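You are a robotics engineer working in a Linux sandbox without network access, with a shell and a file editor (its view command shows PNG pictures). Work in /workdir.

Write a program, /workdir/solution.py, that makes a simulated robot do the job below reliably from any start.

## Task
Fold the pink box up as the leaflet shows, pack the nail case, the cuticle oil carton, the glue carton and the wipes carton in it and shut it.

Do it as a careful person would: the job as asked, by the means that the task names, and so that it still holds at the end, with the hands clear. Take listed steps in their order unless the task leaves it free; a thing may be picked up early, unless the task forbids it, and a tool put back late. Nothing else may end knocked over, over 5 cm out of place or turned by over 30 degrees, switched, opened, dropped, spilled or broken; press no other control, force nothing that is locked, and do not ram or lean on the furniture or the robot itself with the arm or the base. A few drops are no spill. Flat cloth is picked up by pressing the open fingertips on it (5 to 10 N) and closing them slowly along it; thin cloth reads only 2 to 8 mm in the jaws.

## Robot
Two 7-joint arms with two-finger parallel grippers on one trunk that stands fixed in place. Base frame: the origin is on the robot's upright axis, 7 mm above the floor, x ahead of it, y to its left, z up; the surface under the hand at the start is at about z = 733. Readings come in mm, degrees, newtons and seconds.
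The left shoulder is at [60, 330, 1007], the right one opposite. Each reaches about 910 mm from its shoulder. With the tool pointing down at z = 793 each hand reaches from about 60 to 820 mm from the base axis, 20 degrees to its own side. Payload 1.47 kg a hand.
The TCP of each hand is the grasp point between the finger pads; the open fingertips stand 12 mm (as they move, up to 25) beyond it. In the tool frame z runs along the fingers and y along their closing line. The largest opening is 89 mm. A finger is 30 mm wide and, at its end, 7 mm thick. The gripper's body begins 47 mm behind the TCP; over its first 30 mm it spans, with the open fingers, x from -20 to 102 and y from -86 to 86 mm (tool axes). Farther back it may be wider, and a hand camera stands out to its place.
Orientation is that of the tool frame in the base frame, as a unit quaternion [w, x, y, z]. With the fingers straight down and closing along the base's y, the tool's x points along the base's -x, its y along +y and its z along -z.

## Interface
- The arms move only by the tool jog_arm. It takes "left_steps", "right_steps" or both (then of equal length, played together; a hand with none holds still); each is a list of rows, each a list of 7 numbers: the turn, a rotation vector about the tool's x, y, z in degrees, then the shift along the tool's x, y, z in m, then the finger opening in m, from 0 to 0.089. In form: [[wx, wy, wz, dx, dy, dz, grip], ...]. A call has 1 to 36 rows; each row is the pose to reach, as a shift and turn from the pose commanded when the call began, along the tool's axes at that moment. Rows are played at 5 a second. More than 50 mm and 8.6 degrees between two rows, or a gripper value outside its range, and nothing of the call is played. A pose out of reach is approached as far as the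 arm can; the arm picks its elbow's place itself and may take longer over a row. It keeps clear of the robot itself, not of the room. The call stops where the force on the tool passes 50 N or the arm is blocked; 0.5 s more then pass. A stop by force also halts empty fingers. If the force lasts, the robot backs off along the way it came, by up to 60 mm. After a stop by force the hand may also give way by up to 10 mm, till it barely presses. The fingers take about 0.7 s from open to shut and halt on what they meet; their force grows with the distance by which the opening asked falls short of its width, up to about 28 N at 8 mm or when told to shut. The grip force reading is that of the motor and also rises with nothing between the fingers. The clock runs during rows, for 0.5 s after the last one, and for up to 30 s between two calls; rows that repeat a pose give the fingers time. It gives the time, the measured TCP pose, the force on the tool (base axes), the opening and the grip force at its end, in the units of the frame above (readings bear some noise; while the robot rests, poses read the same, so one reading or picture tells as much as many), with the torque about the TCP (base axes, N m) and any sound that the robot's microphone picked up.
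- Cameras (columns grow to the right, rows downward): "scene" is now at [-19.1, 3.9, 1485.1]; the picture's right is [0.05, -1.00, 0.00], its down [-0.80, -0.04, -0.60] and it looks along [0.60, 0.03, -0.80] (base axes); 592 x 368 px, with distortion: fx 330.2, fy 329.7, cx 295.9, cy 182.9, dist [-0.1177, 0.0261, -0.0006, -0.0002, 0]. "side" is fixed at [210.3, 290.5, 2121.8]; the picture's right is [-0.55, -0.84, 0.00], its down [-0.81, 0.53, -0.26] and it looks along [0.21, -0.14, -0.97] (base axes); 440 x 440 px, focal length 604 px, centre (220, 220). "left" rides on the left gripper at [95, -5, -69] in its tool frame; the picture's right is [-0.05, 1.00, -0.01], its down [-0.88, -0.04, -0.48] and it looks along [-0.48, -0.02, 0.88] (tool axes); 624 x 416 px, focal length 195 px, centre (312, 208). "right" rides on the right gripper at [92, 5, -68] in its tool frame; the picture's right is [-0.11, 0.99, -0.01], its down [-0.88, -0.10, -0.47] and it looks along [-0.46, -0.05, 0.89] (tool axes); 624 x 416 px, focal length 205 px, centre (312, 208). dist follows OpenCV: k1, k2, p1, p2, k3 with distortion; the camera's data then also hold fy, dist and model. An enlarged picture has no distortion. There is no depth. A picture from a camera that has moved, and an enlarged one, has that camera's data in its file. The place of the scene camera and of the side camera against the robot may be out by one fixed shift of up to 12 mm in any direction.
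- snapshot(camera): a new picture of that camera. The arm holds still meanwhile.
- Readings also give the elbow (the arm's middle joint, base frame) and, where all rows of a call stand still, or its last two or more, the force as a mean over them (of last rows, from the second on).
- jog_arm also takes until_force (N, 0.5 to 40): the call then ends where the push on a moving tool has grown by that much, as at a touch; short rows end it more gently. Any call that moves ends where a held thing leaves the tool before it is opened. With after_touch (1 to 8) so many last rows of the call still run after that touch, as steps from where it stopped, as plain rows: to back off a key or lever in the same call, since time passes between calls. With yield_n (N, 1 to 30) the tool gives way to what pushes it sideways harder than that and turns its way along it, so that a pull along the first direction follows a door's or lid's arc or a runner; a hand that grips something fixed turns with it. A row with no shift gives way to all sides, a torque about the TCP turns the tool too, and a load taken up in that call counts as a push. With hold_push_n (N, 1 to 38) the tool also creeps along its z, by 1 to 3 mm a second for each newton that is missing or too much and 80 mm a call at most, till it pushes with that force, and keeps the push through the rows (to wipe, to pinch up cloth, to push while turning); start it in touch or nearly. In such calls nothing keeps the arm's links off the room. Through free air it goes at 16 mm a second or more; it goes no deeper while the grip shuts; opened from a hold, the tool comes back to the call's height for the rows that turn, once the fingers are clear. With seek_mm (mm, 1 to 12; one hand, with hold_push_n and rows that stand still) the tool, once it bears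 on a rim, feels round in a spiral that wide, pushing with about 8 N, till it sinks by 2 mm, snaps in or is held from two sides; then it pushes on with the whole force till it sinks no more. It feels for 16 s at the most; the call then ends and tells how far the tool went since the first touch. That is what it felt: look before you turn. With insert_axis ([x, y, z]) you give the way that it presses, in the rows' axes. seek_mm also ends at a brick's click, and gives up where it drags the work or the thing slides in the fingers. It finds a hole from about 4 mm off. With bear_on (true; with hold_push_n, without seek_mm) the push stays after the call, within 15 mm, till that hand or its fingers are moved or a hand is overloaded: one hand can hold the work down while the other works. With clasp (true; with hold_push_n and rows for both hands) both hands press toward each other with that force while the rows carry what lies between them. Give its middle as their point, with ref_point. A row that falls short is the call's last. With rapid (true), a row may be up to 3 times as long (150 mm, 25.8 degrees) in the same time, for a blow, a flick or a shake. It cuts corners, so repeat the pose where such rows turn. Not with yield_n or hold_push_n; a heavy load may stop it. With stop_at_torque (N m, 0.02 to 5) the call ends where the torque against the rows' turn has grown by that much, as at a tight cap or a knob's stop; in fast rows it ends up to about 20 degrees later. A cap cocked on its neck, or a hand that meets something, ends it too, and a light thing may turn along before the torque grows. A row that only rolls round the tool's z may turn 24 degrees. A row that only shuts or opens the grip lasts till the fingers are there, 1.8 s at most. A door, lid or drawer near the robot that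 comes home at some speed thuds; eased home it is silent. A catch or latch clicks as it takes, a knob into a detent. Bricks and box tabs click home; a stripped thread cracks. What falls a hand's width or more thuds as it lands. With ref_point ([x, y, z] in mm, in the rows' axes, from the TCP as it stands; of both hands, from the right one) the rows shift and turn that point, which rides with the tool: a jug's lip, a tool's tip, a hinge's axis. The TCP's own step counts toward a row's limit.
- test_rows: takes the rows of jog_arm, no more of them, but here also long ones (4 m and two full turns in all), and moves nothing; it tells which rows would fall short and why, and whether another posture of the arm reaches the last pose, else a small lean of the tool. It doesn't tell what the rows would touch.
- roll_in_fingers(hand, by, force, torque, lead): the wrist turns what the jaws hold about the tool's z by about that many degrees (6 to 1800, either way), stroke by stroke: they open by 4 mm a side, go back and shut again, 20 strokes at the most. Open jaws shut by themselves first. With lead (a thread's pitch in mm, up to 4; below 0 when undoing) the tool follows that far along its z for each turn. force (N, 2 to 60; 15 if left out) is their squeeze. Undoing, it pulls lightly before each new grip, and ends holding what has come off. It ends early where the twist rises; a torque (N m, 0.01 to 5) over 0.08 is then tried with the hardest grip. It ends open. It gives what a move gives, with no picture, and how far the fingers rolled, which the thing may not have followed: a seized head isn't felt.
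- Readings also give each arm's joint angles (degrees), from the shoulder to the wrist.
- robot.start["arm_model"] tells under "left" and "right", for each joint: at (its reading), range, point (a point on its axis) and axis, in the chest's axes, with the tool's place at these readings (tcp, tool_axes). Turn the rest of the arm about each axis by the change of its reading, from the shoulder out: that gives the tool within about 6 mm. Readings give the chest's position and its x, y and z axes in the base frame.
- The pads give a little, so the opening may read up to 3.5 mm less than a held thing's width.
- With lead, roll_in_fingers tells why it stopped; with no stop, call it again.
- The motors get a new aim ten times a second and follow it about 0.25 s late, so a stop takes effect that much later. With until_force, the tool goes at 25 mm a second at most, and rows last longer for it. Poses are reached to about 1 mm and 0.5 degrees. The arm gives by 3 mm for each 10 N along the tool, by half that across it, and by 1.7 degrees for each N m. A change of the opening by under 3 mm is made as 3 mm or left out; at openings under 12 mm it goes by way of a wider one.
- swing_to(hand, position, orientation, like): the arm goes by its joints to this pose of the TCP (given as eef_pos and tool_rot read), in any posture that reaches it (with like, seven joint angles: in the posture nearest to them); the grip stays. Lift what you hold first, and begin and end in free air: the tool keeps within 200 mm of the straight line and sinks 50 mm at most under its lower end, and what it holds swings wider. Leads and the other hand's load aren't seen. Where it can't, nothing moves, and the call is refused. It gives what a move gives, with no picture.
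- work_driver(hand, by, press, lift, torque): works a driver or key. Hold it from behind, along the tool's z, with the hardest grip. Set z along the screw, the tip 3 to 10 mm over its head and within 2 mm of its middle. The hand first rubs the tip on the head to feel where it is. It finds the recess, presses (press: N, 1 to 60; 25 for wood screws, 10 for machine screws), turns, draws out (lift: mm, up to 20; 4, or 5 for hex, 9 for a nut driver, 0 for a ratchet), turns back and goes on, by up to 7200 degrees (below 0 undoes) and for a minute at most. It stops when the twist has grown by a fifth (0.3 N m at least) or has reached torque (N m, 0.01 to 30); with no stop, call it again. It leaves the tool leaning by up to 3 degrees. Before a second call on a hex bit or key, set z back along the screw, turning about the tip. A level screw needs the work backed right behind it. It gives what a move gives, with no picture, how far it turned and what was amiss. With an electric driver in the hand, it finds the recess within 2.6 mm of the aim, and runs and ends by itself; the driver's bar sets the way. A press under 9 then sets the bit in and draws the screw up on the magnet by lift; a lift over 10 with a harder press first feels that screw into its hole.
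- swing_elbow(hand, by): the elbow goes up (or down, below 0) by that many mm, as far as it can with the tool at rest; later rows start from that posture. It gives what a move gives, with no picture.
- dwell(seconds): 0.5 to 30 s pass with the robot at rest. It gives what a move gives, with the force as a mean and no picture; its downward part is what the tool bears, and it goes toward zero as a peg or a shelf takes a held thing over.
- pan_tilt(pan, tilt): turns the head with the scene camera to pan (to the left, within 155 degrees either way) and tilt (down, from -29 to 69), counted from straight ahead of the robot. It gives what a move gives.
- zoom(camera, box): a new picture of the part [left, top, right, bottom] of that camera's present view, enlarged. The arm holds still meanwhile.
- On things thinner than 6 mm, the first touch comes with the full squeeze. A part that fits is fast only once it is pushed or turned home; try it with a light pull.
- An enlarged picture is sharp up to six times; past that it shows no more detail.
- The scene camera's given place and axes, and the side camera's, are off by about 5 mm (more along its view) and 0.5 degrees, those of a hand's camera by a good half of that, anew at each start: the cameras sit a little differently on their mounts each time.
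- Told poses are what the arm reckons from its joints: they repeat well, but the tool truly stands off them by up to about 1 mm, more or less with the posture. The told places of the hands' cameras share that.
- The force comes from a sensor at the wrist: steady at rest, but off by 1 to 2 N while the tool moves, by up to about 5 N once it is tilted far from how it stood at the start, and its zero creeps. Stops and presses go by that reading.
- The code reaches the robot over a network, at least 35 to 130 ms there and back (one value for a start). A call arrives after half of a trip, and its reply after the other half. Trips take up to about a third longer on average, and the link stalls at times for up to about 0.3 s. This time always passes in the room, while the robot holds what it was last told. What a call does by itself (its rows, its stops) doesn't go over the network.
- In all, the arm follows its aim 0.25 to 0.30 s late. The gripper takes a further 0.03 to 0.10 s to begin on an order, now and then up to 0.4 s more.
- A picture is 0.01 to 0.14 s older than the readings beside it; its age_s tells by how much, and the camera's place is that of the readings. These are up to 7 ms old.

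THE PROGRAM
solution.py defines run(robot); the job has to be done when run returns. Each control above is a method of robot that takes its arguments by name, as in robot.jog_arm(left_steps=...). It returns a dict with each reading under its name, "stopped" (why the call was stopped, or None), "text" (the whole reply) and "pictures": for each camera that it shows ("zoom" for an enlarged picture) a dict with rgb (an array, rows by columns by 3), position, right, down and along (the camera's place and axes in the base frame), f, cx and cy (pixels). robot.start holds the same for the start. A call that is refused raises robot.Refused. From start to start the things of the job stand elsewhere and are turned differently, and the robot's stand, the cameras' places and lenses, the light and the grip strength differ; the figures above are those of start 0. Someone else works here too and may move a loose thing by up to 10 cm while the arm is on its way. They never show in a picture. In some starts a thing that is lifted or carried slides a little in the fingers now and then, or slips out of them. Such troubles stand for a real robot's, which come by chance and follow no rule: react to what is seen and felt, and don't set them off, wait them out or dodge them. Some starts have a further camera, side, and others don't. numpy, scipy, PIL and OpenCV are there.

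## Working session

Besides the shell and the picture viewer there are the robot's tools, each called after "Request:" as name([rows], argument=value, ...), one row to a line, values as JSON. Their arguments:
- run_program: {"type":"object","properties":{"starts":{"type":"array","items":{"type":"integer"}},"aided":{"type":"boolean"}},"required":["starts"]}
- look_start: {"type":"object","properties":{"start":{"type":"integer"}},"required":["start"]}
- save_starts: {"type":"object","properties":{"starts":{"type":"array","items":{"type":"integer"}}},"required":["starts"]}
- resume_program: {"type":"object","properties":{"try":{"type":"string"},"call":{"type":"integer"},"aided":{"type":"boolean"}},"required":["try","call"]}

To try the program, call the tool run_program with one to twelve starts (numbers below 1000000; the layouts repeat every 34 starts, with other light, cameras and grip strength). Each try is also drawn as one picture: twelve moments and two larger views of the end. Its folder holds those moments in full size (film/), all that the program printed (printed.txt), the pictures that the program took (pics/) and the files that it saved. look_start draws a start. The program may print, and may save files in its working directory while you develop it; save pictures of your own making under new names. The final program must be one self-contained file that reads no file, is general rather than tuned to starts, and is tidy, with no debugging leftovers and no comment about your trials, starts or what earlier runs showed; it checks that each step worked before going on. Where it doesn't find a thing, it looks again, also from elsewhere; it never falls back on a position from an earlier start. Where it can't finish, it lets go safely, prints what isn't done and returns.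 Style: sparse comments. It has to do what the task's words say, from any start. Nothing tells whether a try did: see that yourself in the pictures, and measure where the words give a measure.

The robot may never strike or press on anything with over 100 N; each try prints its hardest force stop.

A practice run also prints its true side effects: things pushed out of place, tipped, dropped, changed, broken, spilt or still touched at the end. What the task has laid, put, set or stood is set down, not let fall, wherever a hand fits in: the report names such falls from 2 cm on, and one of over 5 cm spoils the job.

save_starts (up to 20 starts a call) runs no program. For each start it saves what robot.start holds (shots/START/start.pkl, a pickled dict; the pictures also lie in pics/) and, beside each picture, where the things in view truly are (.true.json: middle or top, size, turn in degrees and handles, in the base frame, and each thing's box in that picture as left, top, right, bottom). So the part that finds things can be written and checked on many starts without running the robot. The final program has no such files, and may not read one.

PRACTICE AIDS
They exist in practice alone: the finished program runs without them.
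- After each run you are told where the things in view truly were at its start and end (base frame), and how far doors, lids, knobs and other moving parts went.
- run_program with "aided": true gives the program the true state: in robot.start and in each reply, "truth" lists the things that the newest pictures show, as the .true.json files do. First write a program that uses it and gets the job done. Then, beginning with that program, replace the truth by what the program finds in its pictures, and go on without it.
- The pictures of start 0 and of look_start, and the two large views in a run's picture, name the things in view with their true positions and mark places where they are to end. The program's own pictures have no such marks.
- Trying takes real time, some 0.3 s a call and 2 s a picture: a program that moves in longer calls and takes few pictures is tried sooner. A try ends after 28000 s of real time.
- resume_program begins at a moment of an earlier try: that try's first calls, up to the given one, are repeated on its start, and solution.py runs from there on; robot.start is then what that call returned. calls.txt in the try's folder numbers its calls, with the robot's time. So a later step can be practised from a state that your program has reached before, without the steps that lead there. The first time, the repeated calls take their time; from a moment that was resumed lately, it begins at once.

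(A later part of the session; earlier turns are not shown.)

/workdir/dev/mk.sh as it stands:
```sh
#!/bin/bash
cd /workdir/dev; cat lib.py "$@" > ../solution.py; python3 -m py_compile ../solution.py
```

```bash
cd /workdir && cat src/7_fold.py src/9_run.py src/dev_rec.py src/mk.sh
```

```text
# ---------------------------------------------------------------- folding

class Bench:
    """What all steps share: the robot, the eyes and a hand that holds the box down."""

    def __init__(self, robot):
        self.rig = Rig(robot)
        self.left, self.right = self.rig.hands
        self.eyes = Eyes(self.rig)
        self.table = self.pinned = None
        self.retries = 0

    @property
    def box(self):
        return self.eyes.box

    def height(self, above):
        return self.box.origin[2] + above

    def pin(self, hand, spot, slope, force=35):
        """Hold the box down at a spot, the hand leaning along v by this slope."""
        if self.pinned == (hand, spot):
            return
        self.unpin()
        for _ in range(3):
            R = self.box.R @ frame(vec(0, slope, -1), X)
            p = self.box.at(*spot) - lowest(R)
            hand.fly(p + 30 * Z, R, 0, over=self.height(105))
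            self.eyes.look()
            if norm(self.box.at(*spot) - lowest(R) - p) < 5:
                hand.bear_on(self.box.at(*spot) - lowest(R), force)
                self.pinned = hand, spot
                return
        raise Failed('the box keeps moving')

    def unpin(self):
        self.pinned = None
        for hand in self.rig.hands:
            hand.let_go()

    def stand_by(self, hand, u, v, z=150):
        hand.fly(*hand.chain.ease(self.box.at(u, v, z), frame(-Z, self.box.u)), over=self.height(110))

    def withdraw(self):
        """Take both hands off the work."""
        self.unpin()
        for hand in self.rig.hands:
            hand.sync()
            if 1 < hand.opening < 75:
                hand.move((None, None, hand.opening + 12))
            back = hand.aim[0] - 35 * hand.aim[1][:, 2]
            hand.move(15, (back,), 25, hand.chain.ease(vec(*back[:2], max(back[2], self.height(140))), hand.aim[1]))

    def park(self, swing=False):
        R = frame(vec(0.4, 0, -1), X)
        spots = vec(560, 330, 1130), vec(560, -170, 1130)
        if swing:
            for hand, spot in zip(self.rig.hands, spots):
                hand.swing(spot, R)
        else:
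            self.rig.together(*(hand.route(spot, R) for hand, spot in zip(self.rig.hands, spots)))


class Setup(Bench):
    def survey(self):
        rig, eyes = self.rig, self.eyes
        self.park(swing=True)
        eyes.find_blank()
        middle = self.box.at(0, 80, 0)
        eyes.face(middle - 120 * Y)
        overviews = [eyes.snapshot('left'), eyes.snapshot('right')]
        for y in (-350, 250):
            corners = [middle + vec(x, y + side, 0) for x in (-250, 330) for side in (-300, 300)]
            overviews.append(eyes.zoom(eyes.scene, corners))
        views = overviews + [eyes.zoom(eyes.scene, self.box.corners())]
        x, y, z = min(middle[0], 540), middle[1], self.height(190)
        for left, right, lean in ((75, -70, 0.4), (-30, 35, 0.1)):
            rig.together(
                self.left.route(vec(x, y + 110, z), frame(vec(lean, 0, -1), rot(Z, left) @ X), OPEN),
                self.right.route(vec(x, min(y - 240, 160), z), frame(vec(lean, 0.1, -1), rot(Z, right) @ X), OPEN))
            rig.wait(0.5)
            views += [eyes.snapshot('left'), eyes.snapshot('right')]
        eyes.calibrate(views, 8, (25, 15, 7, 3))
        self.feel_table()
        eyes.calibrate(views, 0.01, (5, 2))
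        self.table = Table(overviews, self.box)

    def feel_table(self):
        hand, box = self.left, self.box
        p = box.at(0, 0, CARD + tip(0))
        hand.fly(p + 14 * Z, frame(-Z, X), 0, over=self.height(60))
        if not hand.move(2, (p - 12 * Z,), until_force=3):
            raise Failed('the table was not felt')
        level = hand.pos[2] - tip(0) - CARD - 0.2
        hand.shift(90 * Z)
        if abs(self.eyes.look().box.local(hand.pos)[:2]).max() > 80:
            raise Failed('the box was moved')
        self.eyes.box = Box(vec(*box.origin[:2], level), box.yaw)

    def slide(self):
        """Bring the blank to where both hands can work on it."""
        for strokes in range(8):
            self.eyes.look()
            plan = Planner(self.rig, self.table, self.box)
            if plan.gain < 5 + 2 * strokes or not plan.path:
                return
            self.stroke([self.box] + plan.path)
        raise Failed('the flat box could not be slid into reach')

    def stroke(self, path):
        """Press two fingertips on the blank and take it along as much of the path as they can."""
        spots = lifted([(u, v) for v in (-165, -115, -55, 0, 55, 115, 195, 235, 275)
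                        for u in (-105, -55, 0, 55, 105) if abs(u) < 60 or v > -140], CARD)
        tracks = np.array([spots @ box.R.T + box.origin for box in path])
        leans = frame(vec(0.25, -0.25, -1), X), frame(vec(0.3, 0.6, -1), X)
        free = (self.table.inside(tracks) > 25) & (self.table.clearance(tracks) > 60)
        left, right = (free & (hand.chain.stretch(tracks - lowest(R), R) < -10) & (tracks[..., 0] > 330)
                       for hand, R in zip(self.rig.hands, leans))
        apart = tracks[:, :, None] - tracks[:, None]
        good = left[:, :, None] & right[:, None] & (apart[..., 1] > 130) & (norm(apart) > 200)
        lengths = good.cumprod(0).sum(0)
        pair = np.unravel_index((lengths - abs(apart[..., 1].mean(0) - 290) / 1000).argmax(), lengths.shape)
        if lengths[pair] < 2:
            raise Failed('the flat box is out of reach')
        tracks = [tracks[:lengths[pair], k] - lowest(R) for k, R in zip(pair, leans)]
        self.rig.together(*(hand.route(track[0] + 60 * Z, R, 0) for hand, track, R in zip(self.rig.hands, tracks, leans)))
        self.eyes.look()
        if norm(self.box.origin - path[0].origin) + 3 * abs(self.box.yaw - path[0].yaw) > 8:
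            return
        ways = []
        for hand, track in zip(self.rig.hands, tracks):
            pressed = track + hand.give @ Z * -14
            pressed = ndimage.uniform_filter1d(np.pad(pressed, [(1, 1), (0, 0)], 'edge').repeat(2, 0), 5, 0)
            ways.append([15, (track[0] + 6 * Z,), (), (track[0],), 40, *[(p,) for p in pressed], (), (),
                         (track[-1] + 3 * Z,), (track[-1] + 80 * Z,)])
        self.rig.together(*ways)
        self.eyes.box = path[lengths[pair] - 1]


class Walls(Bench):
    def side(self, s):
        hand, name = self.left, ('side', s)
        if not self.pinned:
            hand.fly(self.box.at(s * 90, 110, 120), frame(-Z, self.box.v), OPEN, over=self.height(110))
        self.pin(self.right, (0, -25, CARD), 0.7)
        if self.box.angles[name] < 12:
            self.lift_side(s)
        out = s * self.box.u
        R, finger = self.side_grip(s)
        hinge, length = self.box.at(s * SIDE_U, 35, 0) - finger, SIDE_END - SIDE_U
        if self.box.angles[name] >= 12:
            hand.fly(hinge + out * (length + 6) + 8 * Z, R, OPEN, over=self.height(85))
        give = hand.give

        def pushing(angle):
            sin, cos = sincos(angle)
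            across = cos * Z - sin * out
            if angle < 90:
                return hinge + out * (length * cos + 1.5 * sin) + Z * np.clip(length * sin - 8, 3, 38), across
            return hinge + (length - 9) * (cos * out + sin * Z) + 1.5 * (Z - across), across

        # The crease keeps only about six tenths of the fold, and needs a few seconds to set.
        over = 152 + 3 * self.retries * (self.box.angles[name] > 60)
        hand.move(6, *[(p + 5 * give @ across,) for p, across in map(pushing, [*range(15, over - 2, 8), over])])
        p, across = pushing(over)
        for _ in range(3):
            hand.move(2, (hand.aim[0] + give @ across * ((p - hand.pos) @ across) / (across @ give @ across),), ())
        self.rig.wait(7)
        hand.move(10, (p + 25 * out + 22 * Z,), (p + 50 * out + 22 * Z,), (p + 50 * out + 55 * Z,),
                  30, (p + 30 * out + 100 * Z,))
        ears = ('ear', s, -1), ('ear', s, 1)
        self.eyes.look(*({name: angle, **dict.fromkeys(ears, ear)}
                         for angle, ear in ((89, -24), (78, -10), (55, -1), (25, -1), (0, 0))))
        self.expect(name, 85, 100)

    def side_grip(self, s):
        R = frame(-Z - 0.065 * s * self.box.u, self.box.v)
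        return R, R @ vec(0, s * OPEN / 2, tip(OPEN))

    def lift_side(self, s):
        """Raise a flat side wall by friction on its cut edge, far enough to get a finger under it."""
        hand, out, push = self.left, s * self.box.u, 17 + 2 * self.retries
        R, finger = self.side_grip(s)
        hinge, length = self.box.at(s * SIDE_U, 35, 0) - finger, SIDE_END - SIDE_U
        hand.fly(hinge + out * (length + 5) + 60 * Z, R, OPEN, over=self.height(75))
        felt = hinge + hand.meet_edge(hinge + out * length, out, push, self.edge_depth())
        give, way = hand.give, []
        for angle in np.degrees(np.cumsum(np.r_[0, 0.8 + 0.12 * np.arange(21)]) / length):
            sin, cos = sincos(angle)
            along, across = cos * out + sin * Z, cos * Z - sin * out
            way.append((felt + length * along + give @ (5.5 * min(1, angle / 16) * across - push * along),))
        hand.move(6, *way)
        raised = norm(hand.force) > 2.5
        hand.move(10, (felt + (length + 8) * along,), (felt + (length + 8) * out + (length * sin + 4) * Z,),
                  (felt + (length + 6) * out + 5 * Z,))
        if not raised:
            raise Failed('the finger slipped off the side wall')

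    def edge_depth(self):
        return -0.8 if self.retries % 2 else 1.5

    def expect(self, name, low, high):
        if not low <= self.box.angles[name] <= high:
            raise Failed(f'it stands at {self.box.angles[name]:.0f} degrees')

    def ear(self, s, t):
        hand, name = self.left, ('ear', s, t)
        self.pin(self.right, *(((0, -25, CARD), 0.7) if t > 0 else ((0, -178, CARD), 0.7, 20)))
        box = self.box
        R, hinge, over = frame(-Z, box.v), vec(s * SIDE_U, t * EAR_V, 9), self.height(85)

        def pose(angle, radius, jaw, opening, lead=0.0):
            sin, cos = sincos(angle)
            pad = hinge + vec(s * (1.5 * cos - radius * sin + lead), t * (radius * cos + 1.5 * sin + PAD), 0)
            return hand.chain.ease(box.at(*pad) + jaw * s * opening / 2 * box.u + tip(opening) * Z, R, opening)

        def outer(angle):
            return pose(angle, 42, -1, 45)

        def inner(angle, opening=55):
            return pose(angle, 38, 1, opening, 12 * np.clip((100 - angle) / 20, 0, 1))

        if box.angles[name] < 35:
            hand.fly(*pose(0, 42, -1, 60, 38), over=over)
            hand.move(12, *map(outer, range(0, 91, 10)), (), (), 20, outer(60), outer(30))
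        first = 55 if box.angles[name] > 74 else 15
        hand.fly(*inner(first), over=over)
        last = 160 + 3 * self.retries * (box.angles[name] > 74)
        gap = 38 * sincos(last)[0] + CARD
        hand.move(12, *map(inner, range(first + 9, 125, 12)), (), inner(140, 28 + gap / 2), inner(last, gap), ())
        self.rig.wait(3)
        hand.move(30, inner(120, 40), inner(100, 50), inner(80), inner(55), (), 20, (inner(55)[0] + 80 * Z,))
        self.eyes.look(*({name: angle} for angle in (92, 78, 45, 105, 10, -24)))
        self.expect(name, 85, 104)

    def walk_under(self, hand, t, length, low, push):
        """Raise the front (t = -1) or the lid (t = 1) a little by its edge, then roll the
        finger so that its pad reaches below the edge. Gives the pose that follows the edge."""
        box = self.box
        out, hinge = t * box.v, box.at(PAD, t * WALL_V, 0)
        upright, give = frame(-Z - 0.045 * out, box.u), np.zeros((3, 3))

        def pose(angle, force, yaw, roll, rolled=1, lean=0):
            sin, cos = sincos(angle)
            along, across = cos * out + sin * Z, cos * Z - sin * out
            R = rot(box.u, -t * lean) @ rot(Z, -t * yaw) @ rot(box.v, -roll) @ upright
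            edge = hinge + along * (length - 2.5 * min(1, (angle / 20) ** 2)) - 2 * PAD * rolled * box.u
            finger = vec(PAD - 2 * PAD * rolled, -t * OPEN / 2, tip(OPEN) - 11 * rolled)
            return edge - R @ finger + give @ (150 / length * min(1, angle / 16) * across - force * along), R

        p, R = pose(0, 0, 3, 0, 0)
        hand.fly(p + 5 * out + 60 * Z, R, OPEN, over=self.height(100))
        hinge = hinge + hand.meet_edge(p, out, push, self.edge_depth())
        give = hand.give
        hand.move(20, *[pose(k * low, push, 3, 0, 0) for k in (0, 0.05, 0.1, 0.2, 0.3, 0.45, 0.6, 0.8, 1)],
                  *[pose(low, push, 3, roll, 0) for roll in range(3, 22, 3)],
                  pose(low, push, 0, 21, 0), pose(low, 6.5, -3, 21), pose(low, 6, -5, 21))
        if hand.force @ out < 2.5:
            raise Failed("the finger slipped off the card's edge")
        return pose

    @staticmethod
    def on_roll(front, top, inner, radius):
        """A point on the outer face of the inner wall, and the way it folds."""
        def ray(angle):
            return vec(0, -sincos(angle)[1], sincos(angle)[0])

        angle = front + top + inner
        point = vec(0, -WALL_V, 1.5) + 48 * ray(front) + 7 * ray(front + top) + radius * ray(angle)
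        return point - 1.5 * ray(angle + 90), ray(angle + 90)

    def pin_for_front(self):
        if self.pinned != (self.left, (0, 45, CARD)):
            self.unpin()
            self.stand_by(self.right, 15, -190, 110)
            self.pin(self.left, (0, 45, CARD), -0.45, 33)

    def look_at_front(self, *guesses):
        self.eyes.look(*(dict(zip(('front', 'top', 'inner'), guess)) for guess in guesses))

    def front_wall(self):
        hand = self.right
        self.pin_for_front()
        if self.box.angles['front'] < 7:
            pose = self.walk_under(hand, -1, -FRONT_END - WALL_V, 10, 8)
            hand.move(20, *[pose(angle, 6, -5, 21) for angle in range(12, 61, 3)])
            off = pose(60, 0, -5, 21)[0] + 12 * self.box.R @ vec(0, -0.5, 0.87)
            hand.move(15, (off,), (off - 60 * self.box.v,))
            self.look_at_front((16, 12, 12), (8, 6, 6), (28, 14, 14), (0, 0, 0))
            self.expect('front', 5, 60)
        box, give = self.box, hand.give

        def pushing(front, top, inner, force, lean):
            R = box.R @ rot(X, lean) @ frame(-Z, X)
            point, across = self.on_roll(front, top, inner, 34)
            return box.at(*point) - R @ vec(0, -NAIL, tip(0)) + give @ box.R @ across * force, R, 0

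        p, R, _ = pushing(10, 5, 5, 0, 30)
        hand.move(20, (p - 25 * box.v + 40 * Z, R, 0), 15, (p - 25 * box.v,), (p,), 12,
                  *[pushing(a, 10, 9, 1.5, 30 - a / 5) for a in range(12, 91, 6)], (), (), 8,
                  *[hand.chain.ease(*pushing(90, 0.65 * a, 0.35 * a, 3.5, max(0, 12 - a / 5))) for a in range(25, 96, 10)])
        self.rig.wait(3)
        hand.move(15, *[pushing(*angles, 0, 15) for angles in ((85, 40, 20), (60, 35, 20), (45, 25, 15))],
                  30, (box.at(0, -175, 120),))
        self.look_at_front((51, 54, 26), (45, 40, 20), (60, 60, 30), (30, 20, 15), (16, 12, 12))
        self.expect('front', 35, 75)

    def roll_over(self):
        """Pinch the inner wall down over the ears until its tabs click into the base."""
        hand = self.right
        self.pin_for_front()
        box, give = self.box, hand.give

        def jaws(outer, lean, opening, force=(0, 0, 0)):
            R = box.R @ rot(X, lean) @ frame(-Z, X)
            return box.at(*outer) - R @ vec(0, opening / 2, tip(opening)) + give @ box.R @ force, R, opening

        def rolled(angle):
            top = min(92, 0.7 * angle)
            inner = self.on_roll(90, top, angle - top, np.interp(angle, [125, 152], [37, 47]))[0]
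            outer = vec(0, -93, min(38, inner[2]))
            return jaws(outer, heading((inner - outer)[1:]), norm(inner - outer), (0, 2, -4 * (angle > 75)))

        hand.move(jaws((0, -150, 100), 35, OPEN))
        hand.move(15, jaws((0, -150, 25), 35, OPEN), 10, jaws((0, -120, 28), 35, OPEN),
                  jaws((0, -93, 38), 35, OPEN, 2 * Y), (), 30, rolled(50), (), *map(rolled, range(56, 153, 6)))
        for force in (0, 4, 8, 12, 16, 20, 20):
            p, R, _ = jaws((0, -93, 6.5), 0, max(10, hand.opening - 6), -force * Y)
            hand.move(3, (p, R, 0), ())
            if hand.opening < 11.5:
                break
        home = hand.opening < 11.5
        p, R, _ = jaws((0, -93, 7), 0, max(10, hand.opening))
        hand.move(3, (p,), (), (None, None, min(OPEN, hand.opening + 20)), (), 15, (p + 55 * Z,))
        if home:
            top = jaws((0, -84, 51), 0, 0)[0]
            hand.move(4, (top + 10 * Z, R, 0), (), (top,), (top - 15 * give @ Z,), (), (), 10, (top,), (top + 50 * Z,))
        self.stand_by(hand, 0, -170)
        self.look_at_front((89.4, 84, 95), (60, 70, 60), (51, 54, 26))
        self.expect('front', 85, 95)
        self.expect('inner', 80, 105)


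class Job(Setup, Walls):
    def steps(self):
        ends = ((-1, 'near'), (1, 'far'))
        steps = [('find the box', self.survey), ('bring the box into reach', self.slide)]
        steps += [(f'fold up the {end} side wall', self.side, s) for s, end in ends]
        steps += [(f'fold in the {end} back ear', self.ear, s, 1) for s, end in ends[::-1]]
        steps += [(f'fold in the {end} front ear', self.ear, s, -1) for s, end in ends]
        steps += [('fold up the front wall', self.front_wall), ('roll the inner wall over', self.roll_over)]
        return steps

    def attempt(self, step, *arguments):
        for self.retries in range(4):
            try:
                return step(*arguments)
            except (Failed, self.rig.robot.Refused) as error:
                print('Trouble:', error)
                if self.retries == 3:
                    raise
                self.withdraw()


def run(robot):
    job = Job(robot)
    steps = job.steps()
    for done, (_, *step) in enumerate(steps):
        try:
            job.attempt(*step)
        except (Failed, robot.Refused):
            print('Not done:', '; '.join(title for title, *_ in steps[done:]))
            job.withdraw()
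            return
    print('The box is folded, packed and shut.')

import pickle,time
np.set_printoptions(precision=1,suppress=True,linewidth=200)
_log=open('log.txt','w')
def log(*a): print(*a,file=_log,flush=True)
class Rec:
    def __init__(s,robot):
        s.r=robot; s.start=robot.start; s.Refused=robot.Refused; s.f=open('rec.pkl','wb'); s.T={}; s.fresh={}; s.n=0; s.put('start',{},s.start)
    def put(s,name,kw,r):
        pickle.dump((name,kw,r),s.f); s.f.flush()
        if r.get('truth'): s.fresh={t['name']:t for t in r['truth']}; s.T.update(s.fresh)
        if r.get('stopped'): log('  stopped:',r['stopped'][:260])
    def __getattr__(s,name):
        def f(**kw):
            r=getattr(s.r,name)(**kw); s.n+=1; s.put(name,kw,r); return r
        return f
NAMES={'left side':('side',-1),'right side':('side',1),'left back ear':('ear',-1,1),'right back ear':('ear',1,1),'left front ear':('ear',-1,-1),'right front ear':('ear',1,-1),'front wall':'front','wall top':'top','inner wall':'inner','back wall':'back','lid':'lid','left lid wing':('wing',-1),'right lid wing':('wing',1),'lid flap':'flap'}
SH=lambda k:''.join(w[0] for w in k.upper().split()) if ' ' in k else 'LID'
_look=Eyes.look
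def look(s,*g):
    t=time.process_time(); old=s.box; fit=_look(s,*g); r=s.rig.robot; b=s.box; T=r.T.get('pink box')
    a=' '.join(f"{SH(k)}={b.angles[n]:.0f}"+(f"/{r.T['pink box '+k]['now']:.0f}" if 'pink box '+k in r.T else '') for k,n in NAMES.items() if abs(b.angles[n]-old.angles[n])>2.5)
    e=(b.origin+1.5*Z-T['centre'],round(float(b.yaw-T['yaw']),1)) if T else (b.origin,round(float(b.yaw),1))
    if a or fit.support()<.55 or (T and (abs(e[0]).max()>1.2 or abs(e[1])>.7)) or norm(b.origin-old.origin)>2.5: log(f' look#{r.n}',*e,f'moved {norm(b.origin-old.origin):.0f} sup {fit.support():.2f} cpu {time.process_time()-t:.1f}',a)
    return fit
Eyes.look=look
_att=Job.attempt
def attempt(s,step,*a):
    log(f"== {step.__name__}{list(a) or ''} #{s.rig.robot.n} t{s.rig.reply['time_s']:.0f}",*[int(v) for v in (*s.box.origin[:2],s.box.yaw)]*(step.__name__ in('slide','raise_lid','shut') or a==(-1,))); return _att(s,step,*a)
Job.attempt=attempt
_pr=print
def print(*a,**k): _pr(*a,**k) if k else log('!!',*a)
def resumed(robot):
    if 'arm_model' not in robot.start: robot.start['arm_model']=pickle.load(open('/workdir/shots/0/start.pkl','rb'))['arm_model']
    return Job(Rec(robot))
_run=run
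def run(robot): _run(Rec(robot))
#!/bin/bash
cd /workdir/src; cat [0-9]_*.py "$@" > ../solution.py; python3 -m py_compile ../solution.py
```

```bash
cd /workdir && cat src/2_model.py src/4_eyes.py
```

```text
# ---------------------------------------------------------------- the box

CARD = 3.0
SIDE_U, WALL_V, EAR_V, LID_V, WING_U, FLAP_V = 86.5, 91.5, 88.2, 139.5, 82.0, 312.4
SIDE_END, FRONT_END, FLAP_END = 134.8, -192.9, 351.4


class Panel:
    """A convex piece of the flat blank, hinged to its parent."""

    def __init__(self, parent, hinge, out, outline):
        self.parent, self.hinge = parent, vec(*hinge, CARD / 2)
        self.axis = np.cross(vec(*out, 0), Z)
        self.outline = a = np.array(outline, float)
        b = np.roll(a, -1, 0)
        normals = unit((b - a)[:, ::-1] * (1, -1))
        normals *= np.sign(((a - a.mean(0)) * normals).sum(1))[:, None]
        self.normals = np.vstack([Z, -Z, lifted(normals, 0)])
        self.offsets = np.r_[CARD, 0, (normals * a).sum(1)]
        marks = [(np.r_[p + (q - p) * k, z], np.r_[unit(q - p), 0])
                 for p, q in zip(a, b) for z in (0, CARD)
                 for k in np.linspace(0, 1, int(norm(q - p) / 5) + 2)[1:-1]]
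        self.marks, self.tangents = map(np.array, zip(*marks))


def strip(v0, half0, v1, half1):
    return [(-half0, v0), (half0, v0), (half1, v1), (-half1, v1)]


def cut_blank():
    panels = {
        'base': Panel(None, (0, 0), (0, 1), strip(-WALL_V, SIDE_U, WALL_V, SIDE_U)),
        'front': Panel('base', (0, -WALL_V), (0, -1), strip(-WALL_V, 88, -LID_V, 88)),
        'top': Panel('front', (0, -LID_V), (0, -1), strip(-LID_V, 84, -146.4, 84)),
        'inner': Panel('top', (0, -146.4), (0, -1), strip(-146.4, 84, FRONT_END, 80.5)),
        'back': Panel('base', (0, WALL_V), (0, 1), strip(WALL_V, SIDE_U, LID_V, SIDE_U)),
        'lid': Panel('back', (0, LID_V), (0, 1), strip(LID_V, WING_U, FLAP_V, WING_U)),
        'flap': Panel('lid', (0, FLAP_V), (0, 1), strip(FLAP_V, 77, FLAP_END, 65.5))}
    for s in (-1, 1):
        side = [(SIDE_U, -EAR_V), (SIDE_END, -EAR_V), (SIDE_END, EAR_V), (SIDE_U, EAR_V)]
        wing = [(WING_U, 145.3), (96, 151.3), (109, 164.5), (122, 190), (122, 290.2), (WING_U, 305.2)]
        panels['side', s] = Panel('base', (s * SIDE_U, 0), (s, 0), vec(*side) * (s, 1))
        panels['wing', s] = Panel('lid', (s * WING_U, 0), (s, 0), vec(*wing) * (s, 1))
        for t, end in ((-1, 148), (1, 143.5)):
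            ear = [(89.8, EAR_V), (132.9, EAR_V), (132.9, end - 19.5), (123, end), (89.8, end)]
            panels['ear', s, t] = Panel(('side', s), (0, t * EAR_V), (0, t), vec(*ear) * (s, t))
    return panels


PANELS = cut_blank()


class Box:
    """Where the box is, and how far each panel is folded."""

    def __init__(self, origin, yaw, angles=None):
        self.origin, self.yaw, self.R = origin, yaw, rot(Z, yaw)
        self.u, self.v = self.R.T[:2]
        self.angles = dict(angles or dict.fromkeys(PANELS, 0.0))

    def at(self, *point):
        return self.origin + self.R @ vec(*point)

    def local(self, points):
        return (points - self.origin) @ self.R

    def folded(self, angles):
        return Box(self.origin, self.yaw, {**self.angles, **angles})

    def frames(self):
        frames = {None: (self.R, self.origin)}
        for name, panel in PANELS.items():
            R, shift = frames[panel.parent]
            fold = R @ rotvec(panel.axis * self.angles[name])
            frames[name] = fold, shift + (R - fold) @ panel.hinge
        del frames[None]
        return frames

    def corners(self):
        return [lifted(PANELS[name].outline, CARD / 2) @ R.T + shift for name, (R, shift) in self.frames().items()]

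    def cast(self, eye, targets):
        """For each ray: the share of the way at which it meets the card, and whether on a pink face."""
        depth, pink = np.full(len(targets), np.inf), np.zeros(len(targets), bool)
        for name, (R, shift) in self.frames().items():
            normals = PANELS[name].normals @ R.T
            rate = (targets - eye) @ normals.T + 1e-12
            share = (PANELS[name].offsets - normals @ (eye - shift)) / rate
            entries = np.where(rate < 0, share, 0)
            entry = entries.max(1)
            hit = (entry < np.where(rate > 0, share, np.inf).min(1)) & (entry < depth)
            depth[hit], pink[hit] = entry[hit], entries.argmax(1)[hit] < 2
        return depth, pink

    def borders(self, eye, names):
        """Visible points where a pink face ends: panel number, point and tangent in the blank."""
        frames = self.frames()
        number = np.concatenate([np.full(len(PANELS[n].marks), list(PANELS).index(n)) for n in names])
        marks = np.vstack([PANELS[n].marks for n in names])
        tangents = np.vstack([PANELS[n].tangents for n in names])
        points = self.place(number, marks, frames)
        aside = 0.6 * unit(np.cross(self.place(number, marks + tangents, frames) - points, points - eye))
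        depth, pink = (a.reshape(3, -1) for a in self.cast(eye, np.vstack([points, points + aside, points - aside])))
        seen = ((1 - depth[0]) * norm(points - eye) < 0.5) & (pink[1] != pink[2])
        return number[seen], marks[seen], (tangents * np.where(pink[1], 1, -1)[:, None])[seen]

    def place(self, number, marks, frames):
        turns, shifts = map(np.array, zip(*frames.values()))
        return np.einsum('nij,nj->ni', turns[number], marks) + shifts[number]


class Eyes:
    """Takes the pictures and keeps track of the box."""

    def __init__(self, rig):
        self.rig = rig
        self.cameras = {name: Camera(name) for name in ('scene', 'left', 'right')}
        self.box = Box(vec(500, 150, 738), 0)
        self.scene = None

    def view(self, name, picture):
        table = lifted(grid(np.arange(380, 800, 12), np.arange(-350, 700, 12)), self.box.origin[2])
        arms = np.vstack([hand.spheres() for hand in self.rig.hands])
        return View(self.cameras[name], picture, arms).balance(table)

    def snapshot(self, name):
        return self.view(name, self.rig.robot.snapshot(camera=name)['pictures'][name])

    def zoom(self, view, points):
        pixels = view.project(np.vstack(points))
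        middle = (pixels.min(0) + pixels.max(0)) / 2
        half = view.size / 2 * np.clip(((np.ptp(pixels, axis=0) + 12) / view.size).max(), 1 / 6, 1)
        middle = np.clip(middle, half, view.size - half)
        name, corners = view.camera.name, np.r_[middle - half, middle + half].round().astype(int).tolist()
        return self.view(name, self.rig.robot.zoom(camera=name, box=corners)['pictures']['zoom'])

    def face(self, point):
        ray = point - self.rig.robot.start['pictures']['scene']['position']
        self.rig.call('pan_tilt', pan=float(heading(ray)), tilt=float(min(68, -heading((norm(ray[:2]), ray[2])))))
        self.scene = self.snapshot('scene')

    def find_blank(self):
        for y in (150, 500, -250):
            self.face(vec(550, y, self.box.origin[2]))
            score, box = search_box(self.scene, self.box, range(-180, 180, 4))
            if score > 0.65:
                self.box = box
                return
        raise Failed('the flat box is nowhere in sight')

    def calibrate(self, views, height_doubt, reaches):
        """Use the flat blank, seen from several sides, to find how each camera sits on its mount."""
        fit = Fit(self.box, views, PANELS, [], list(self.cameras.values()), height_doubt, reaches)
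        if fit.support() < 0.65:
            for camera in self.cameras.values():
                camera.error = np.zeros(6)
            raise Failed('the views of the flat box do not agree')
        self.box = fit.box

    def look(self, *guesses):
        """Measure the box. Each guess is a set of hinge angles; the first is the likeliest."""
        guesses = [self.box.folded(guess) for guess in guesses or [{}]]
        moved = [name for name in PANELS if any(g.angles[name] != self.box.angles[name] for g in guesses)]
        for name, panel in PANELS.items():
            moved += [name] * (panel.parent in moved)
        views = [self.zoom(self.scene, self.box.corners() + guesses[0].corners()),
                 self.snapshot('left'), self.snapshot('right')]
        fit = self.best_fit(guesses, views, moved or PANELS, (7, 3, 2))
        if fit.support() < 0.42:
            self.scene = self.snapshot('scene')
            yaws = self.box.yaw + np.arange(-60, 61, 4)
            guesses = [search_box(self.scene, guess, yaws)[1] for guess in guesses[:3]] + guesses
            views[0] = self.zoom(self.scene, self.box.corners() + guesses[0].corners())
            fit = max(fit, self.best_fit(guesses, views, PANELS, (14, 7, 3, 2)), key=Fit.support)
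        if fit.support() < 0.25:
            raise Failed('the box is not as expected in the pictures')
        self.box = fit.box
        return fit

    @staticmethod
    def best_fit(guesses, views, judged, reaches):
        fits = []
        for guess in guesses:
            loose = [name for name, angle in guess.angles.items() if angle]
            fits.append(Fit(guess, views, PANELS, loose, reaches=reaches))
            if fits[-1].support(judged) > 0.6:
                break
        return max(fits, key=lambda fit: fit.support(judged))
```

```bash
cd /workdir && cat src/3_vision.py src/5_table.py; cat dev/off.py dev/l.sh dev/z.sh dev/film.py
```

```text
# ---------------------------------------------------------------- pictures

PINK = 0.11


class Camera:
    """What is learnt about one camera: its error on the mount and the table's colour in it."""

    def __init__(self, name):
        self.name, self.error, self.white = name, np.zeros(6), None
        self.doubt = vec(*[0.6] * 3, *[9] * 3) if name == 'scene' else vec(*[0.35] * 3, 3, 3, 5)


class View:
    def __init__(self, camera, picture, arms):
        self.camera, self.data, self.arms = camera, picture, arms
        self.rgb = np.asarray(picture['rgb'], np.float32)
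        self.size = vec(*self.rgb.shape[1::-1])
        self.axes = Rotation.from_matrix(np.column_stack([picture[k] for k in ('right', 'down', 'along')])).as_matrix()

    @property
    def eye(self):
        return self.data['position'] + self.axes @ self.camera.error[3:]

    def project(self, points):
        rays = (points - self.eye) @ (self.axes @ rotvec(self.camera.error[:3]))
        x, y = np.moveaxis(rays[..., :2] / np.maximum(rays[..., 2:], 1), -1, 0)
        if 'dist' in self.data:
            k1, k2, p1, p2, k3 = self.data['dist']
            r2 = np.minimum(x * x + y * y, 4)
            k = 1 + r2 * (k1 + r2 * (k2 + r2 * k3))
            x, y = x * k + 2 * p1 * x * y + p2 * (r2 + 2 * x * x), y * k + p1 * (r2 + 2 * y * y) + 2 * p2 * x * y
        f = self.data['f']
        return np.stack([f * x + self.data['cx'], self.data.get('fy', f) * y + self.data['cy']], -1) - 0.5

    def shows(self, pixels, margin=1):
        return ((pixels >= margin) & (pixels <= self.size - 1 - margin)).all(-1)

    def hidden(self, points):
        rays, centres = points - self.eye, self.arms[:, :3] - self.eye
        ahead = unit(rays) @ centres.T
        return ((norm(centres) ** 2 - ahead ** 2 < self.arms[:, 3] ** 2)
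                & (ahead > 0) & (ahead < norm(rays)[..., None])).any(-1)

    def sample(self, image, pixels):
        pixels = np.clip(pixels, -1, 5000).astype(np.float32)
        return cv2.remap(image, pixels[..., 0], pixels[..., 1], cv2.INTER_LINEAR, borderMode=cv2.BORDER_REPLICATE)

    def balance(self, table):
        """Scale the colours so that the table, the commonest colour at these points, is white."""
        smooth = cv2.GaussianBlur(self.rgb, (0, 0), 0.8) + 1
        if self.camera.white is None:
            pixels = self.project(table)
            colours = self.sample(cv2.blur(smooth, (3, 3)), pixels)[self.shows(pixels)]
            colours = colours[colours.min(1) > 40]
            chroma = np.log(colours[:, ::2] / colours[:, 1:2])
            near = norm(chroma[::25, None] - chroma) < 0.03
            self.camera.white = np.median(colours[near[near.sum(1).argmax()]], 0)
        self.colour = smooth / self.camera.white
        r, g, b = np.moveaxis(self.colour, -1, 0)
        self.blush = np.minimum(r - g + 0.45 * (b - g), 2 * (r - g) - (b - g))
        self.pinkness = self.blush / (g + 0.15)
        return self

    def match(self, points, tangents, reach):
        """Look across each border for the place where the pink ends."""
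        pixels = self.project(points)
        along = unit(self.project(points + tangents) - pixels + 1e-9)
        out = along[:, ::-1] * (-1, 1)
        scale = self.data['f'] / np.maximum((points - self.eye) @ self.axes[:, 2], 20)
        span = np.maximum(reach * scale, 2.5)[:, None]
        half = int(min(span.max(), 40)) + 4
        offsets = np.arange(-half, half + 1)
        lines = pixels[:, None] + out[:, None] * offsets[:, None]
        blush, pinkness = (sum(self.sample(image, lines + along[:, None] * k) for k in (-1.5, 0, 1.5)) / 3
                           for image in (self.blush, self.pinkness))
        fall = np.roll(blush, 1, 1) - np.roll(blush, -1, 1)
        before, after = np.roll(fall, 1, 1), np.roll(fall, -1, 1)
        inside = np.roll(blush, 3, 1)
        steps = ((fall >= before) & (fall > after) & (abs(offsets) <= np.minimum(span, half - 4))
                 & (np.roll(pinkness, 3, 1) > PINK) & (fall > 0.2 * inside) & self.shows(lines, 3))
        score = np.where(steps, fall / (abs(inside) + 0.05) * np.exp(-(offsets / span) ** 2), 0)
        best = np.arange(len(points)), score.argmax(1)
        fine = 0.5 * (before - after)[best] / np.minimum((before + after - 2 * fall)[best], -1e-9)
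        return steps[best], lines[best] + out * fine[:, None], out, scale


class Fit:
    """Bring the model's borders onto those in the views.

    The box slides and turns on the table and the hinges in `loose` turn; with `cameras`
    these move on their mounts too, and the table's height gives by `height_doubt`.
    """

    def __init__(self, box, views, names, loose=(), cameras=(), height_doubt=0.01, reaches=(7, 3, 2)):
        self.start, self.loose, self.cameras = box, list(loose), cameras
        doubt = np.concatenate([vec(30, 30, height_doubt, 10, *[8] * len(loose))] + [c.doubt for c in cameras])
        x = np.concatenate([np.zeros(4 + len(loose))] + [c.error / c.doubt for c in cameras])
        for reach in reaches:
            self.apply(x * doubt)
            self.sets = [s for s in (self.collect(view, names, reach) for view in views) if s]
            for _ in range(3 if self.sets else 0):
                miss = self.misses(x * doubt)
                slope = np.array([self.misses((x + 1e-3 * e) * doubt) - miss for e in np.eye(len(x))]) / 1e-3
                weight = 0.2 / (1 + (miss / (0.7 * reach)) ** 2) ** 2
                x = x - np.linalg.solve((slope * weight) @ slope.T + np.eye(len(x)), slope @ (weight * miss) + x)
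        self.apply(x * doubt)

    def apply(self, x):
        angles = {name: self.start.angles[name] + change for name, change in zip(self.loose, x[4:])}
        self.box = Box(self.start.origin + x[:3], self.start.yaw + x[3], {**self.start.angles, **angles})
        for camera, error in zip(self.cameras, x[4 + len(self.loose):].reshape(-1, 6)):
            camera.error = error

    def collect(self, view, names, reach):
        number, marks, tangents = self.box.borders(view.eye, names)
        frames = self.box.frames()
        points = self.box.place(number, marks, frames)
        shown = view.shows(view.project(points), 4) & ~view.hidden(points)
        if not shown.any():
            return None
        number, marks, tangents, points = number[shown], marks[shown], tangents[shown], points[shown]
        found, pixels, out, scale = view.match(points, self.box.place(number, marks + tangents, frames) - points, reach)
        out = out / np.hypot(0.5, 0.45 * scale)[:, None]
        return view, number, number[found], marks[found], pixels[found], out[found]

    def misses(self, x=None):
        if x is not None:
            self.apply(x)
        frames = self.box.frames()
        return np.concatenate([((view.project(self.box.place(number, marks, frames)) - pixels) * out).sum(1)
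                               for view, _, number, marks, pixels, out in self.sets])

    def support(self, names=PANELS):
        """The share of these panels' borders that lie where the model has them."""
        if not self.sets:
            return 0.0
        wanted = [list(PANELS).index(name) for name in names]
        sought, found = (np.isin(np.concatenate([s[k] for s in self.sets]), wanted) for k in (1, 2))
        return (found & (abs(self.misses()) < 2.5)).sum() / (sought.sum() + 5)


def search_box(view, box, yaws):
    """Slide the box's silhouette over the whole table; give the best place and how well it fits."""
    cell, height = 5, box.origin[2] + CARD
    xs, ys = np.arange(-100, 1250, cell), np.arange(-900, 1250, cell)
    pixels = view.project(lifted(grid(xs, ys), height))
    seen = np.clip(view.sample(view.pinkness, pixels) / PINK - 1, -0.5, 0.5) * 2 * view.shows(pixels)
    best = (-1, box)
    for yaw in yaws:
        shape = np.zeros((161, 161), np.uint8)
        for corners in Box(box.origin, yaw, box.angles).corners():
            rays = corners - view.eye
            shadow = view.eye + rays * (height - view.eye[2]) / rays[:, 2:] - box.origin
            cv2.fillConvexPoly(shape, np.int32((shadow[:, 1::-1] / cell + 80) * 16), 1, shift=4)
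        ring = cv2.dilate(shape, np.ones((9, 9), np.uint8)) - shape
        pattern = np.float32(shape) - ring
        scores = cv2.filter2D(np.float32(seen), -1, pattern / abs(pattern).sum(), borderType=cv2.BORDER_CONSTANT)
        i, j = np.unravel_index(scores.argmax(), scores.shape)
        if scores[i, j] > best[0]:
            best = scores[i, j], Box(vec(xs[i], ys[j], box.origin[2]), yaw, box.angles)
    return best


# ---------------------------------------------------------------- room to work

class Table:
    """The table's front edge and the free room on it, as seen round the flat blank."""

    CELL, CORNER = 2.5, vec(100, -600)

    def __init__(self, views, box):
        cells = self.CORNER + self.CELL * grid(range(400), range(680))
        points = lifted(cells, box.origin[2])
        rough, count = np.zeros((2, *cells.shape[:2]))
        for view in views:
            pixels = view.project(points)
            hidden = ndimage.binary_dilation(view.hidden(points[::8, ::8])).repeat(8, 0).repeat(8, 1)
            colour = view.sample(view.rgb / view.camera.white, pixels) + 0.02
            grey, smooth = cv2.GaussianBlur(colour.mean(2), (0, 0), 0.6), cv2.blur(colour, (5, 5))
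            contrast = 1 - ndimage.minimum_filter(grey, 5) / ndimage.maximum_filter(grey, 5)
            tint = norm(np.log(smooth[..., ::2] / smooth[..., 1:2]))
            seen = view.shows(pixels, 3) & ~hidden
            rough += seen * np.minimum(np.maximum(contrast, 1.6 * tint), 0.25)
            count += seen
        blank = np.zeros(rough.shape, np.uint8)
        for corners in box.corners():
            cv2.fillConvexPoly(blank, np.int32((corners[:, :2] - self.CORNER) / self.CELL)[:, ::-1], 1)
        known = (count > 0) & (ndimage.distance_transform_edt(1 - blank) > 4.5)
        plain = rough < 0.145 * count
        near = known & (norm(points - box.origin) < 550)
        self.find_edge(cells[near][::5], plain[near][::5], box.origin[:2])
        labels, _ = ndimage.label(known & ~plain & (self.inside(cells) > 15))
        things = ndimage.binary_erosion((labels > 0) & (np.bincount(labels.ravel())[labels] > 110))
        self.room = self.CELL * (ndimage.distance_transform_edt(~things) - ndimage.distance_transform_edt(things))

    def find_edge(self, cells, plain, origin):
        best = -np.inf
        for angle in np.arange(-55, 55, 0.5):
            normal = vec(*sincos(angle)[::-1])
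            strips = np.clip(((cells - origin) @ normal + 450) // 5, 0, 105).astype(int)
            share = (np.bincount(strips, plain, 106) + 5) / (np.bincount(strips, None, 106) + 10)
            step = np.correlate(share, np.r_[[-1] * 6, -3, -3, 3, 3, [1] * 6])
            if step.max() > best:
                best, self.normal, self.edge = step.max(), normal, origin @ normal + 5 * step.argmax() - 413

    def inside(self, points):
        return points[..., :2] @ self.normal - self.edge

    def clearance(self, points):
        i, j = np.moveaxis((points[..., :2] - self.CORNER) / self.CELL + 0.5, -1, 0).astype(int)
        room = self.room[i.clip(0, len(self.room) - 1), j.clip(0, self.room.shape[1] - 1)]
        return np.minimum(room, norm(points[..., :2]) - 110)


class Planner:
    """Chooses where the blank is best folded, and how to slide it there."""

    YAWS = np.arange(-180, 180, 5)
    MIDDLES = grid(range(330, 800, 10), range(-50, 650, 10))
    MIDDLE_V = 80

    def __init__(self, rig, table, box):
        self.rig, self.table, self.height = rig, table, box.origin[2]
        half = [(0, -196), (79, -196), (123, -148), (135, -128), (135, 124), (122, 290), (66, 352), (0, 352)]
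        half = np.vstack([np.linspace(a, b, int(norm(vec(*a) - b) / 22) + 2) for a, b in zip(half, half[1:])])
        self.rim = np.vstack([half, half * (-1, 1), half[::3] * (0, 1)])
        toll, cost = map(np.array, zip(*(self.judge(self.MIDDLES, yaw) for yaw in self.YAWS)))
        middle = box.at(0, self.MIDDLE_V, 0)[:2]
        start = (abs(wrap(self.YAWS - box.yaw)).argmin(),
                 *np.unravel_index(norm(self.MIDDLES - middle).argmin(), cost.shape[1:]))
        effort = np.full(cost.shape, np.inf, np.float32)
        effort[start] = 0
        for _ in range(80):
            beside = np.pad(np.pad(effort, [(1, 1), (0, 0), (0, 0)], 'wrap'), [(0, 0), (1, 1), (1, 1)], 'edge')
            for axis, by in itertools.product(range(3), (-1, 1)):
                effort = np.minimum(effort, np.roll(beside, by, axis)[1:-1, 1:-1, 1:-1] + toll)
        cell = np.unravel_index((cost + 0.15 * effort).argmin(), cost.shape)
        self.gain = self.judge(middle, box.yaw)[1] - 1.25 * cost[cell]
        self.path = []
        while cell != start:
            self.path.insert(0, self.pose(self.YAWS[cell[0]], self.MIDDLES[cell[1:]]))
            around = [tuple(np.add(cell, step) % cost.shape) for step in itertools.product((-1, 0, 1), repeat=3)]
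            cell = min((c for c in around if abs(np.subtract(c, cell)[1:]).max() < 2), key=effort.__getitem__)

    def judge(self, middles, yaw):
        """What it costs to pass through these places, and to work at them."""
        R, table, left, right = rot(Z, yaw), self.table, self.rig.left.chain, self.rig.right.chain

        def at(*points, z=0):
            return lifted(middles, self.height)[..., None, :] + lifted(vec(*points) - (0, self.MIDDLE_V), z) @ R.T

        def over(excess, scale):
            return (np.maximum(excess, 0).max(-1) / scale) ** 2

        toll = over(22 - table.clearance(at(*self.rim)), 3) + over(90 - table.inside(at((0, self.MIDDLE_V))), 5)
        down, leaning = frame(-Z, X), R @ frame(vec(0, -0.87, -1), X)
        cost = toll + over(18 - table.inside(at((-88, -93), (-88, 93), (-15, -190))), 2)
        hands = at((0, -215), (30, -215), (150, -160), (160, -120), (180, 35), (165, 140), (0, 400), (30, 400))
        cost += over(30 - table.clearance(hands), 5) + over(abs(vec(yaw - 5)) - 12, 8)
        cost += over(left.stretch(at((98, 35), (15, 314), z=20), down) + 25, 6)
        cost += over(left.stretch(at((108, -137), z=30), down) + 20, 12)
        cost += over(left.stretch(at((175, 160), z=180), down) + 15, 6)
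        cost += over(left.stretch(at((0, 295), z=150), leaning) + 20, 6)
        cost += over(right.stretch(at((0, -80), z=40), down) + 35, 12)
        cost += over(290 - norm((at((-175, 160), (-110, 0), (-110, -140)) - left.shoulder)[..., :2]), 30)
        for finger, overhang in (([(-146, 20), (-146, 50), (-130, 35)], 18), ([(0, 363), (30, 363), (15, 347)], 6)):
            depth = table.inside(at(*finger))
            cost += np.minimum(over(22 - depth, 5), overhang + over(depth + 18, 5)).clip(0, 25)
        return np.float32(1 + toll), cost

    def pose(self, yaw, middle):
        return Box(vec(*middle, self.height) - rot(Z, yaw) @ Y * self.MIDDLE_V, yaw)

import sys,time,pickle,glob,os; os.environ['OMP_NUM_THREADS']='1'; sys.path.insert(0,'/workdir/dev')
from tr import truth
from mont import mont
for f in sorted(glob.glob('/workdir/src/[0-9]_*.py')): exec(compile(open(f).read(),f,'exec'))
np.set_printoptions(precision=1,suppress=True,linewidth=200)
def load(d):
    out=[]; f=open(d+'/rec.pkl','rb')
    while True:
        try: out.append(pickle.load(f))
        except EOFError: return out
class Fake:
    Refused=KeyError
    def __init__(s,start): s.start=start
def views_of(d,upto=None):
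    rec=load(d); rig=Rig(Fake(rec[0][2])); eyes=Eyes(rig); V=[]; T={}
    for i,(n,kw,r) in enumerate(rec[:upto]):
        if 'left_eef_pos' in r: rig.reply=r
        T={**T,**{t['name']:t for t in r.get('truth',[])}}
        if n in('snapshot','zoom'):
            v=eyes.view(kw['camera'],list(r['pictures'].values())[0]); v.T=T; v.i=i; v.kind=n; v.reply=rig.reply; V.append(v)
    return eyes,V,rec
def draw(fit,k=2):
    ims=[]; fr=fit.box.frames()
    for view,_,number,marks,pixels,out in fit.sets:
        im=cv2.resize(view.data['rgb'][...,::-1].copy(),None,fx=k,fy=k,interpolation=cv2.INTER_CUBIC)
        n,m,_=fit.box.borders(view.eye,list(PANELS))
        for p in view.project(fit.box.place(n,m,fr)):
            if abs(p).max()<3000: cv2.circle(im,tuple(((p+.5)*k).astype(int).tolist()),1,(255,0,0),-1)
        q=view.project(fit.box.place(number,marks,fr))
        for p,e in zip(pixels,((q-pixels)*out).sum(1)): cv2.circle(im,tuple(((p+.5)*k).astype(int).tolist()),1,(0,200,0) if abs(e)<2.5 else (0,255,255),-1)
        ims.append(im)
    return ims
def shot(i):
    S=pickle.load(open(f'/workdir/shots/{i}/start.pkl','rb')); eyes=Eyes(Rig(Fake(S))); e,o,y=pickle.load(open('/workdir/dev/cal.pkl','rb'))[i]
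    for c,x in zip(eyes.cameras.values(),e): c.error=x
    eyes.box=Box(o,y); return eyes,[eyes.view(k,S['pictures'][k]) for k in eyes.cameras]
def surveyed(d):
    eyes,V,rec=views_of(d); st=int(d.split('start')[1]); T=truth(st%34)['pink box']; T=V[0].T.get('pink box',T)
    eyes.box=Fit(Box(vec(*T['centre'])-Z*1.5,T['yaw']),V[1:11],PANELS,cameras=list(eyes.cameras.values()),reaches=(25,15,7,3)).box
    return eyes,V
def showplan(eyes,V,tb,pl,k=4.):
    xs,ys=np.arange(950,150,-k),np.arange(950,-450,-k); P=lifted(grid(xs,ys),eyes.box.origin[2]); v=V[0]
    im=np.uint8(v.sample(v.rgb,v.project(P)))[...,::-1].copy(); im[tb.clearance(P)<=0]=(0,0,255); im[abs(tb.inside(P))<k*.6]=(0,255,0)
    px=lambda p:np.int32(np.stack([(950-p[...,1])/k,(950-p[...,0])/k],-1)); path=[eyes.box]+pl.path; ok=pl.gain<5
    if not ok:
        for b in path[::3]:
            for q in px(lifted(pl.rim[::2],0)@b.R.T+b.origin): cv2.circle(im,tuple(q.tolist()),0,(255,255,0))
        cv2.polylines(im,[px(c) for c in path[-1].corners()],True,(255,0,0))
    g=path[-1]; b=eyes.box
    return im,'%s c%.0f>%.0f toll%.0f %d,%d,%d'%('ok' if ok else '',pl.judge(b.at(0,80,0)[:2],b.yaw)[1],pl.judge(g.at(0,80,0)[:2],g.yaw)[1],max([0]+[pl.judge(p.at(0,80,0)[:2],p.yaw)[0] for p in path[2:]]),*g.origin[:2],g.yaw)
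#!/bin/bash
cd /workdir; for d in $(ls -d runs/* | tail -${1:-1}); do echo $d $(date +%d.%H:%M); tail -5 $d/printed.txt; sed 's/\[ */[/g; s/  */ /g; s/ \]/]/g' $d/log.txt | grep -v "changed by as" | grep -E "${2:-.}"; done
#!/bin/bash
cd /workdir; d=$(ls -d runs/* | tail -1); python3 dev/mont.py v/a.png ${1:-3} ${2:-0.7} $(ls $d/pics/*zoom.png)
import sys,glob,cv2
from mont import mont
d=sorted(glob.glob('/workdir/runs/*'))[-1] if sys.argv[1]=='-' else glob.glob(f'/workdir/runs/{sys.argv[1]}*')[0]
x0,y0,x1,y1=map(int,sys.argv[2:6]); s=float(sys.argv[6])
f=sorted(glob.glob(d+'/film/*'))
mont([cv2.resize(cv2.imread(a)[y0:y1,x0:x1],None,fx=s,fy=s,interpolation=cv2.INTER_CUBIC) for a in f],'/workdir/v/a.png',6,1,[a.split('/')[-1] for a in f])
```

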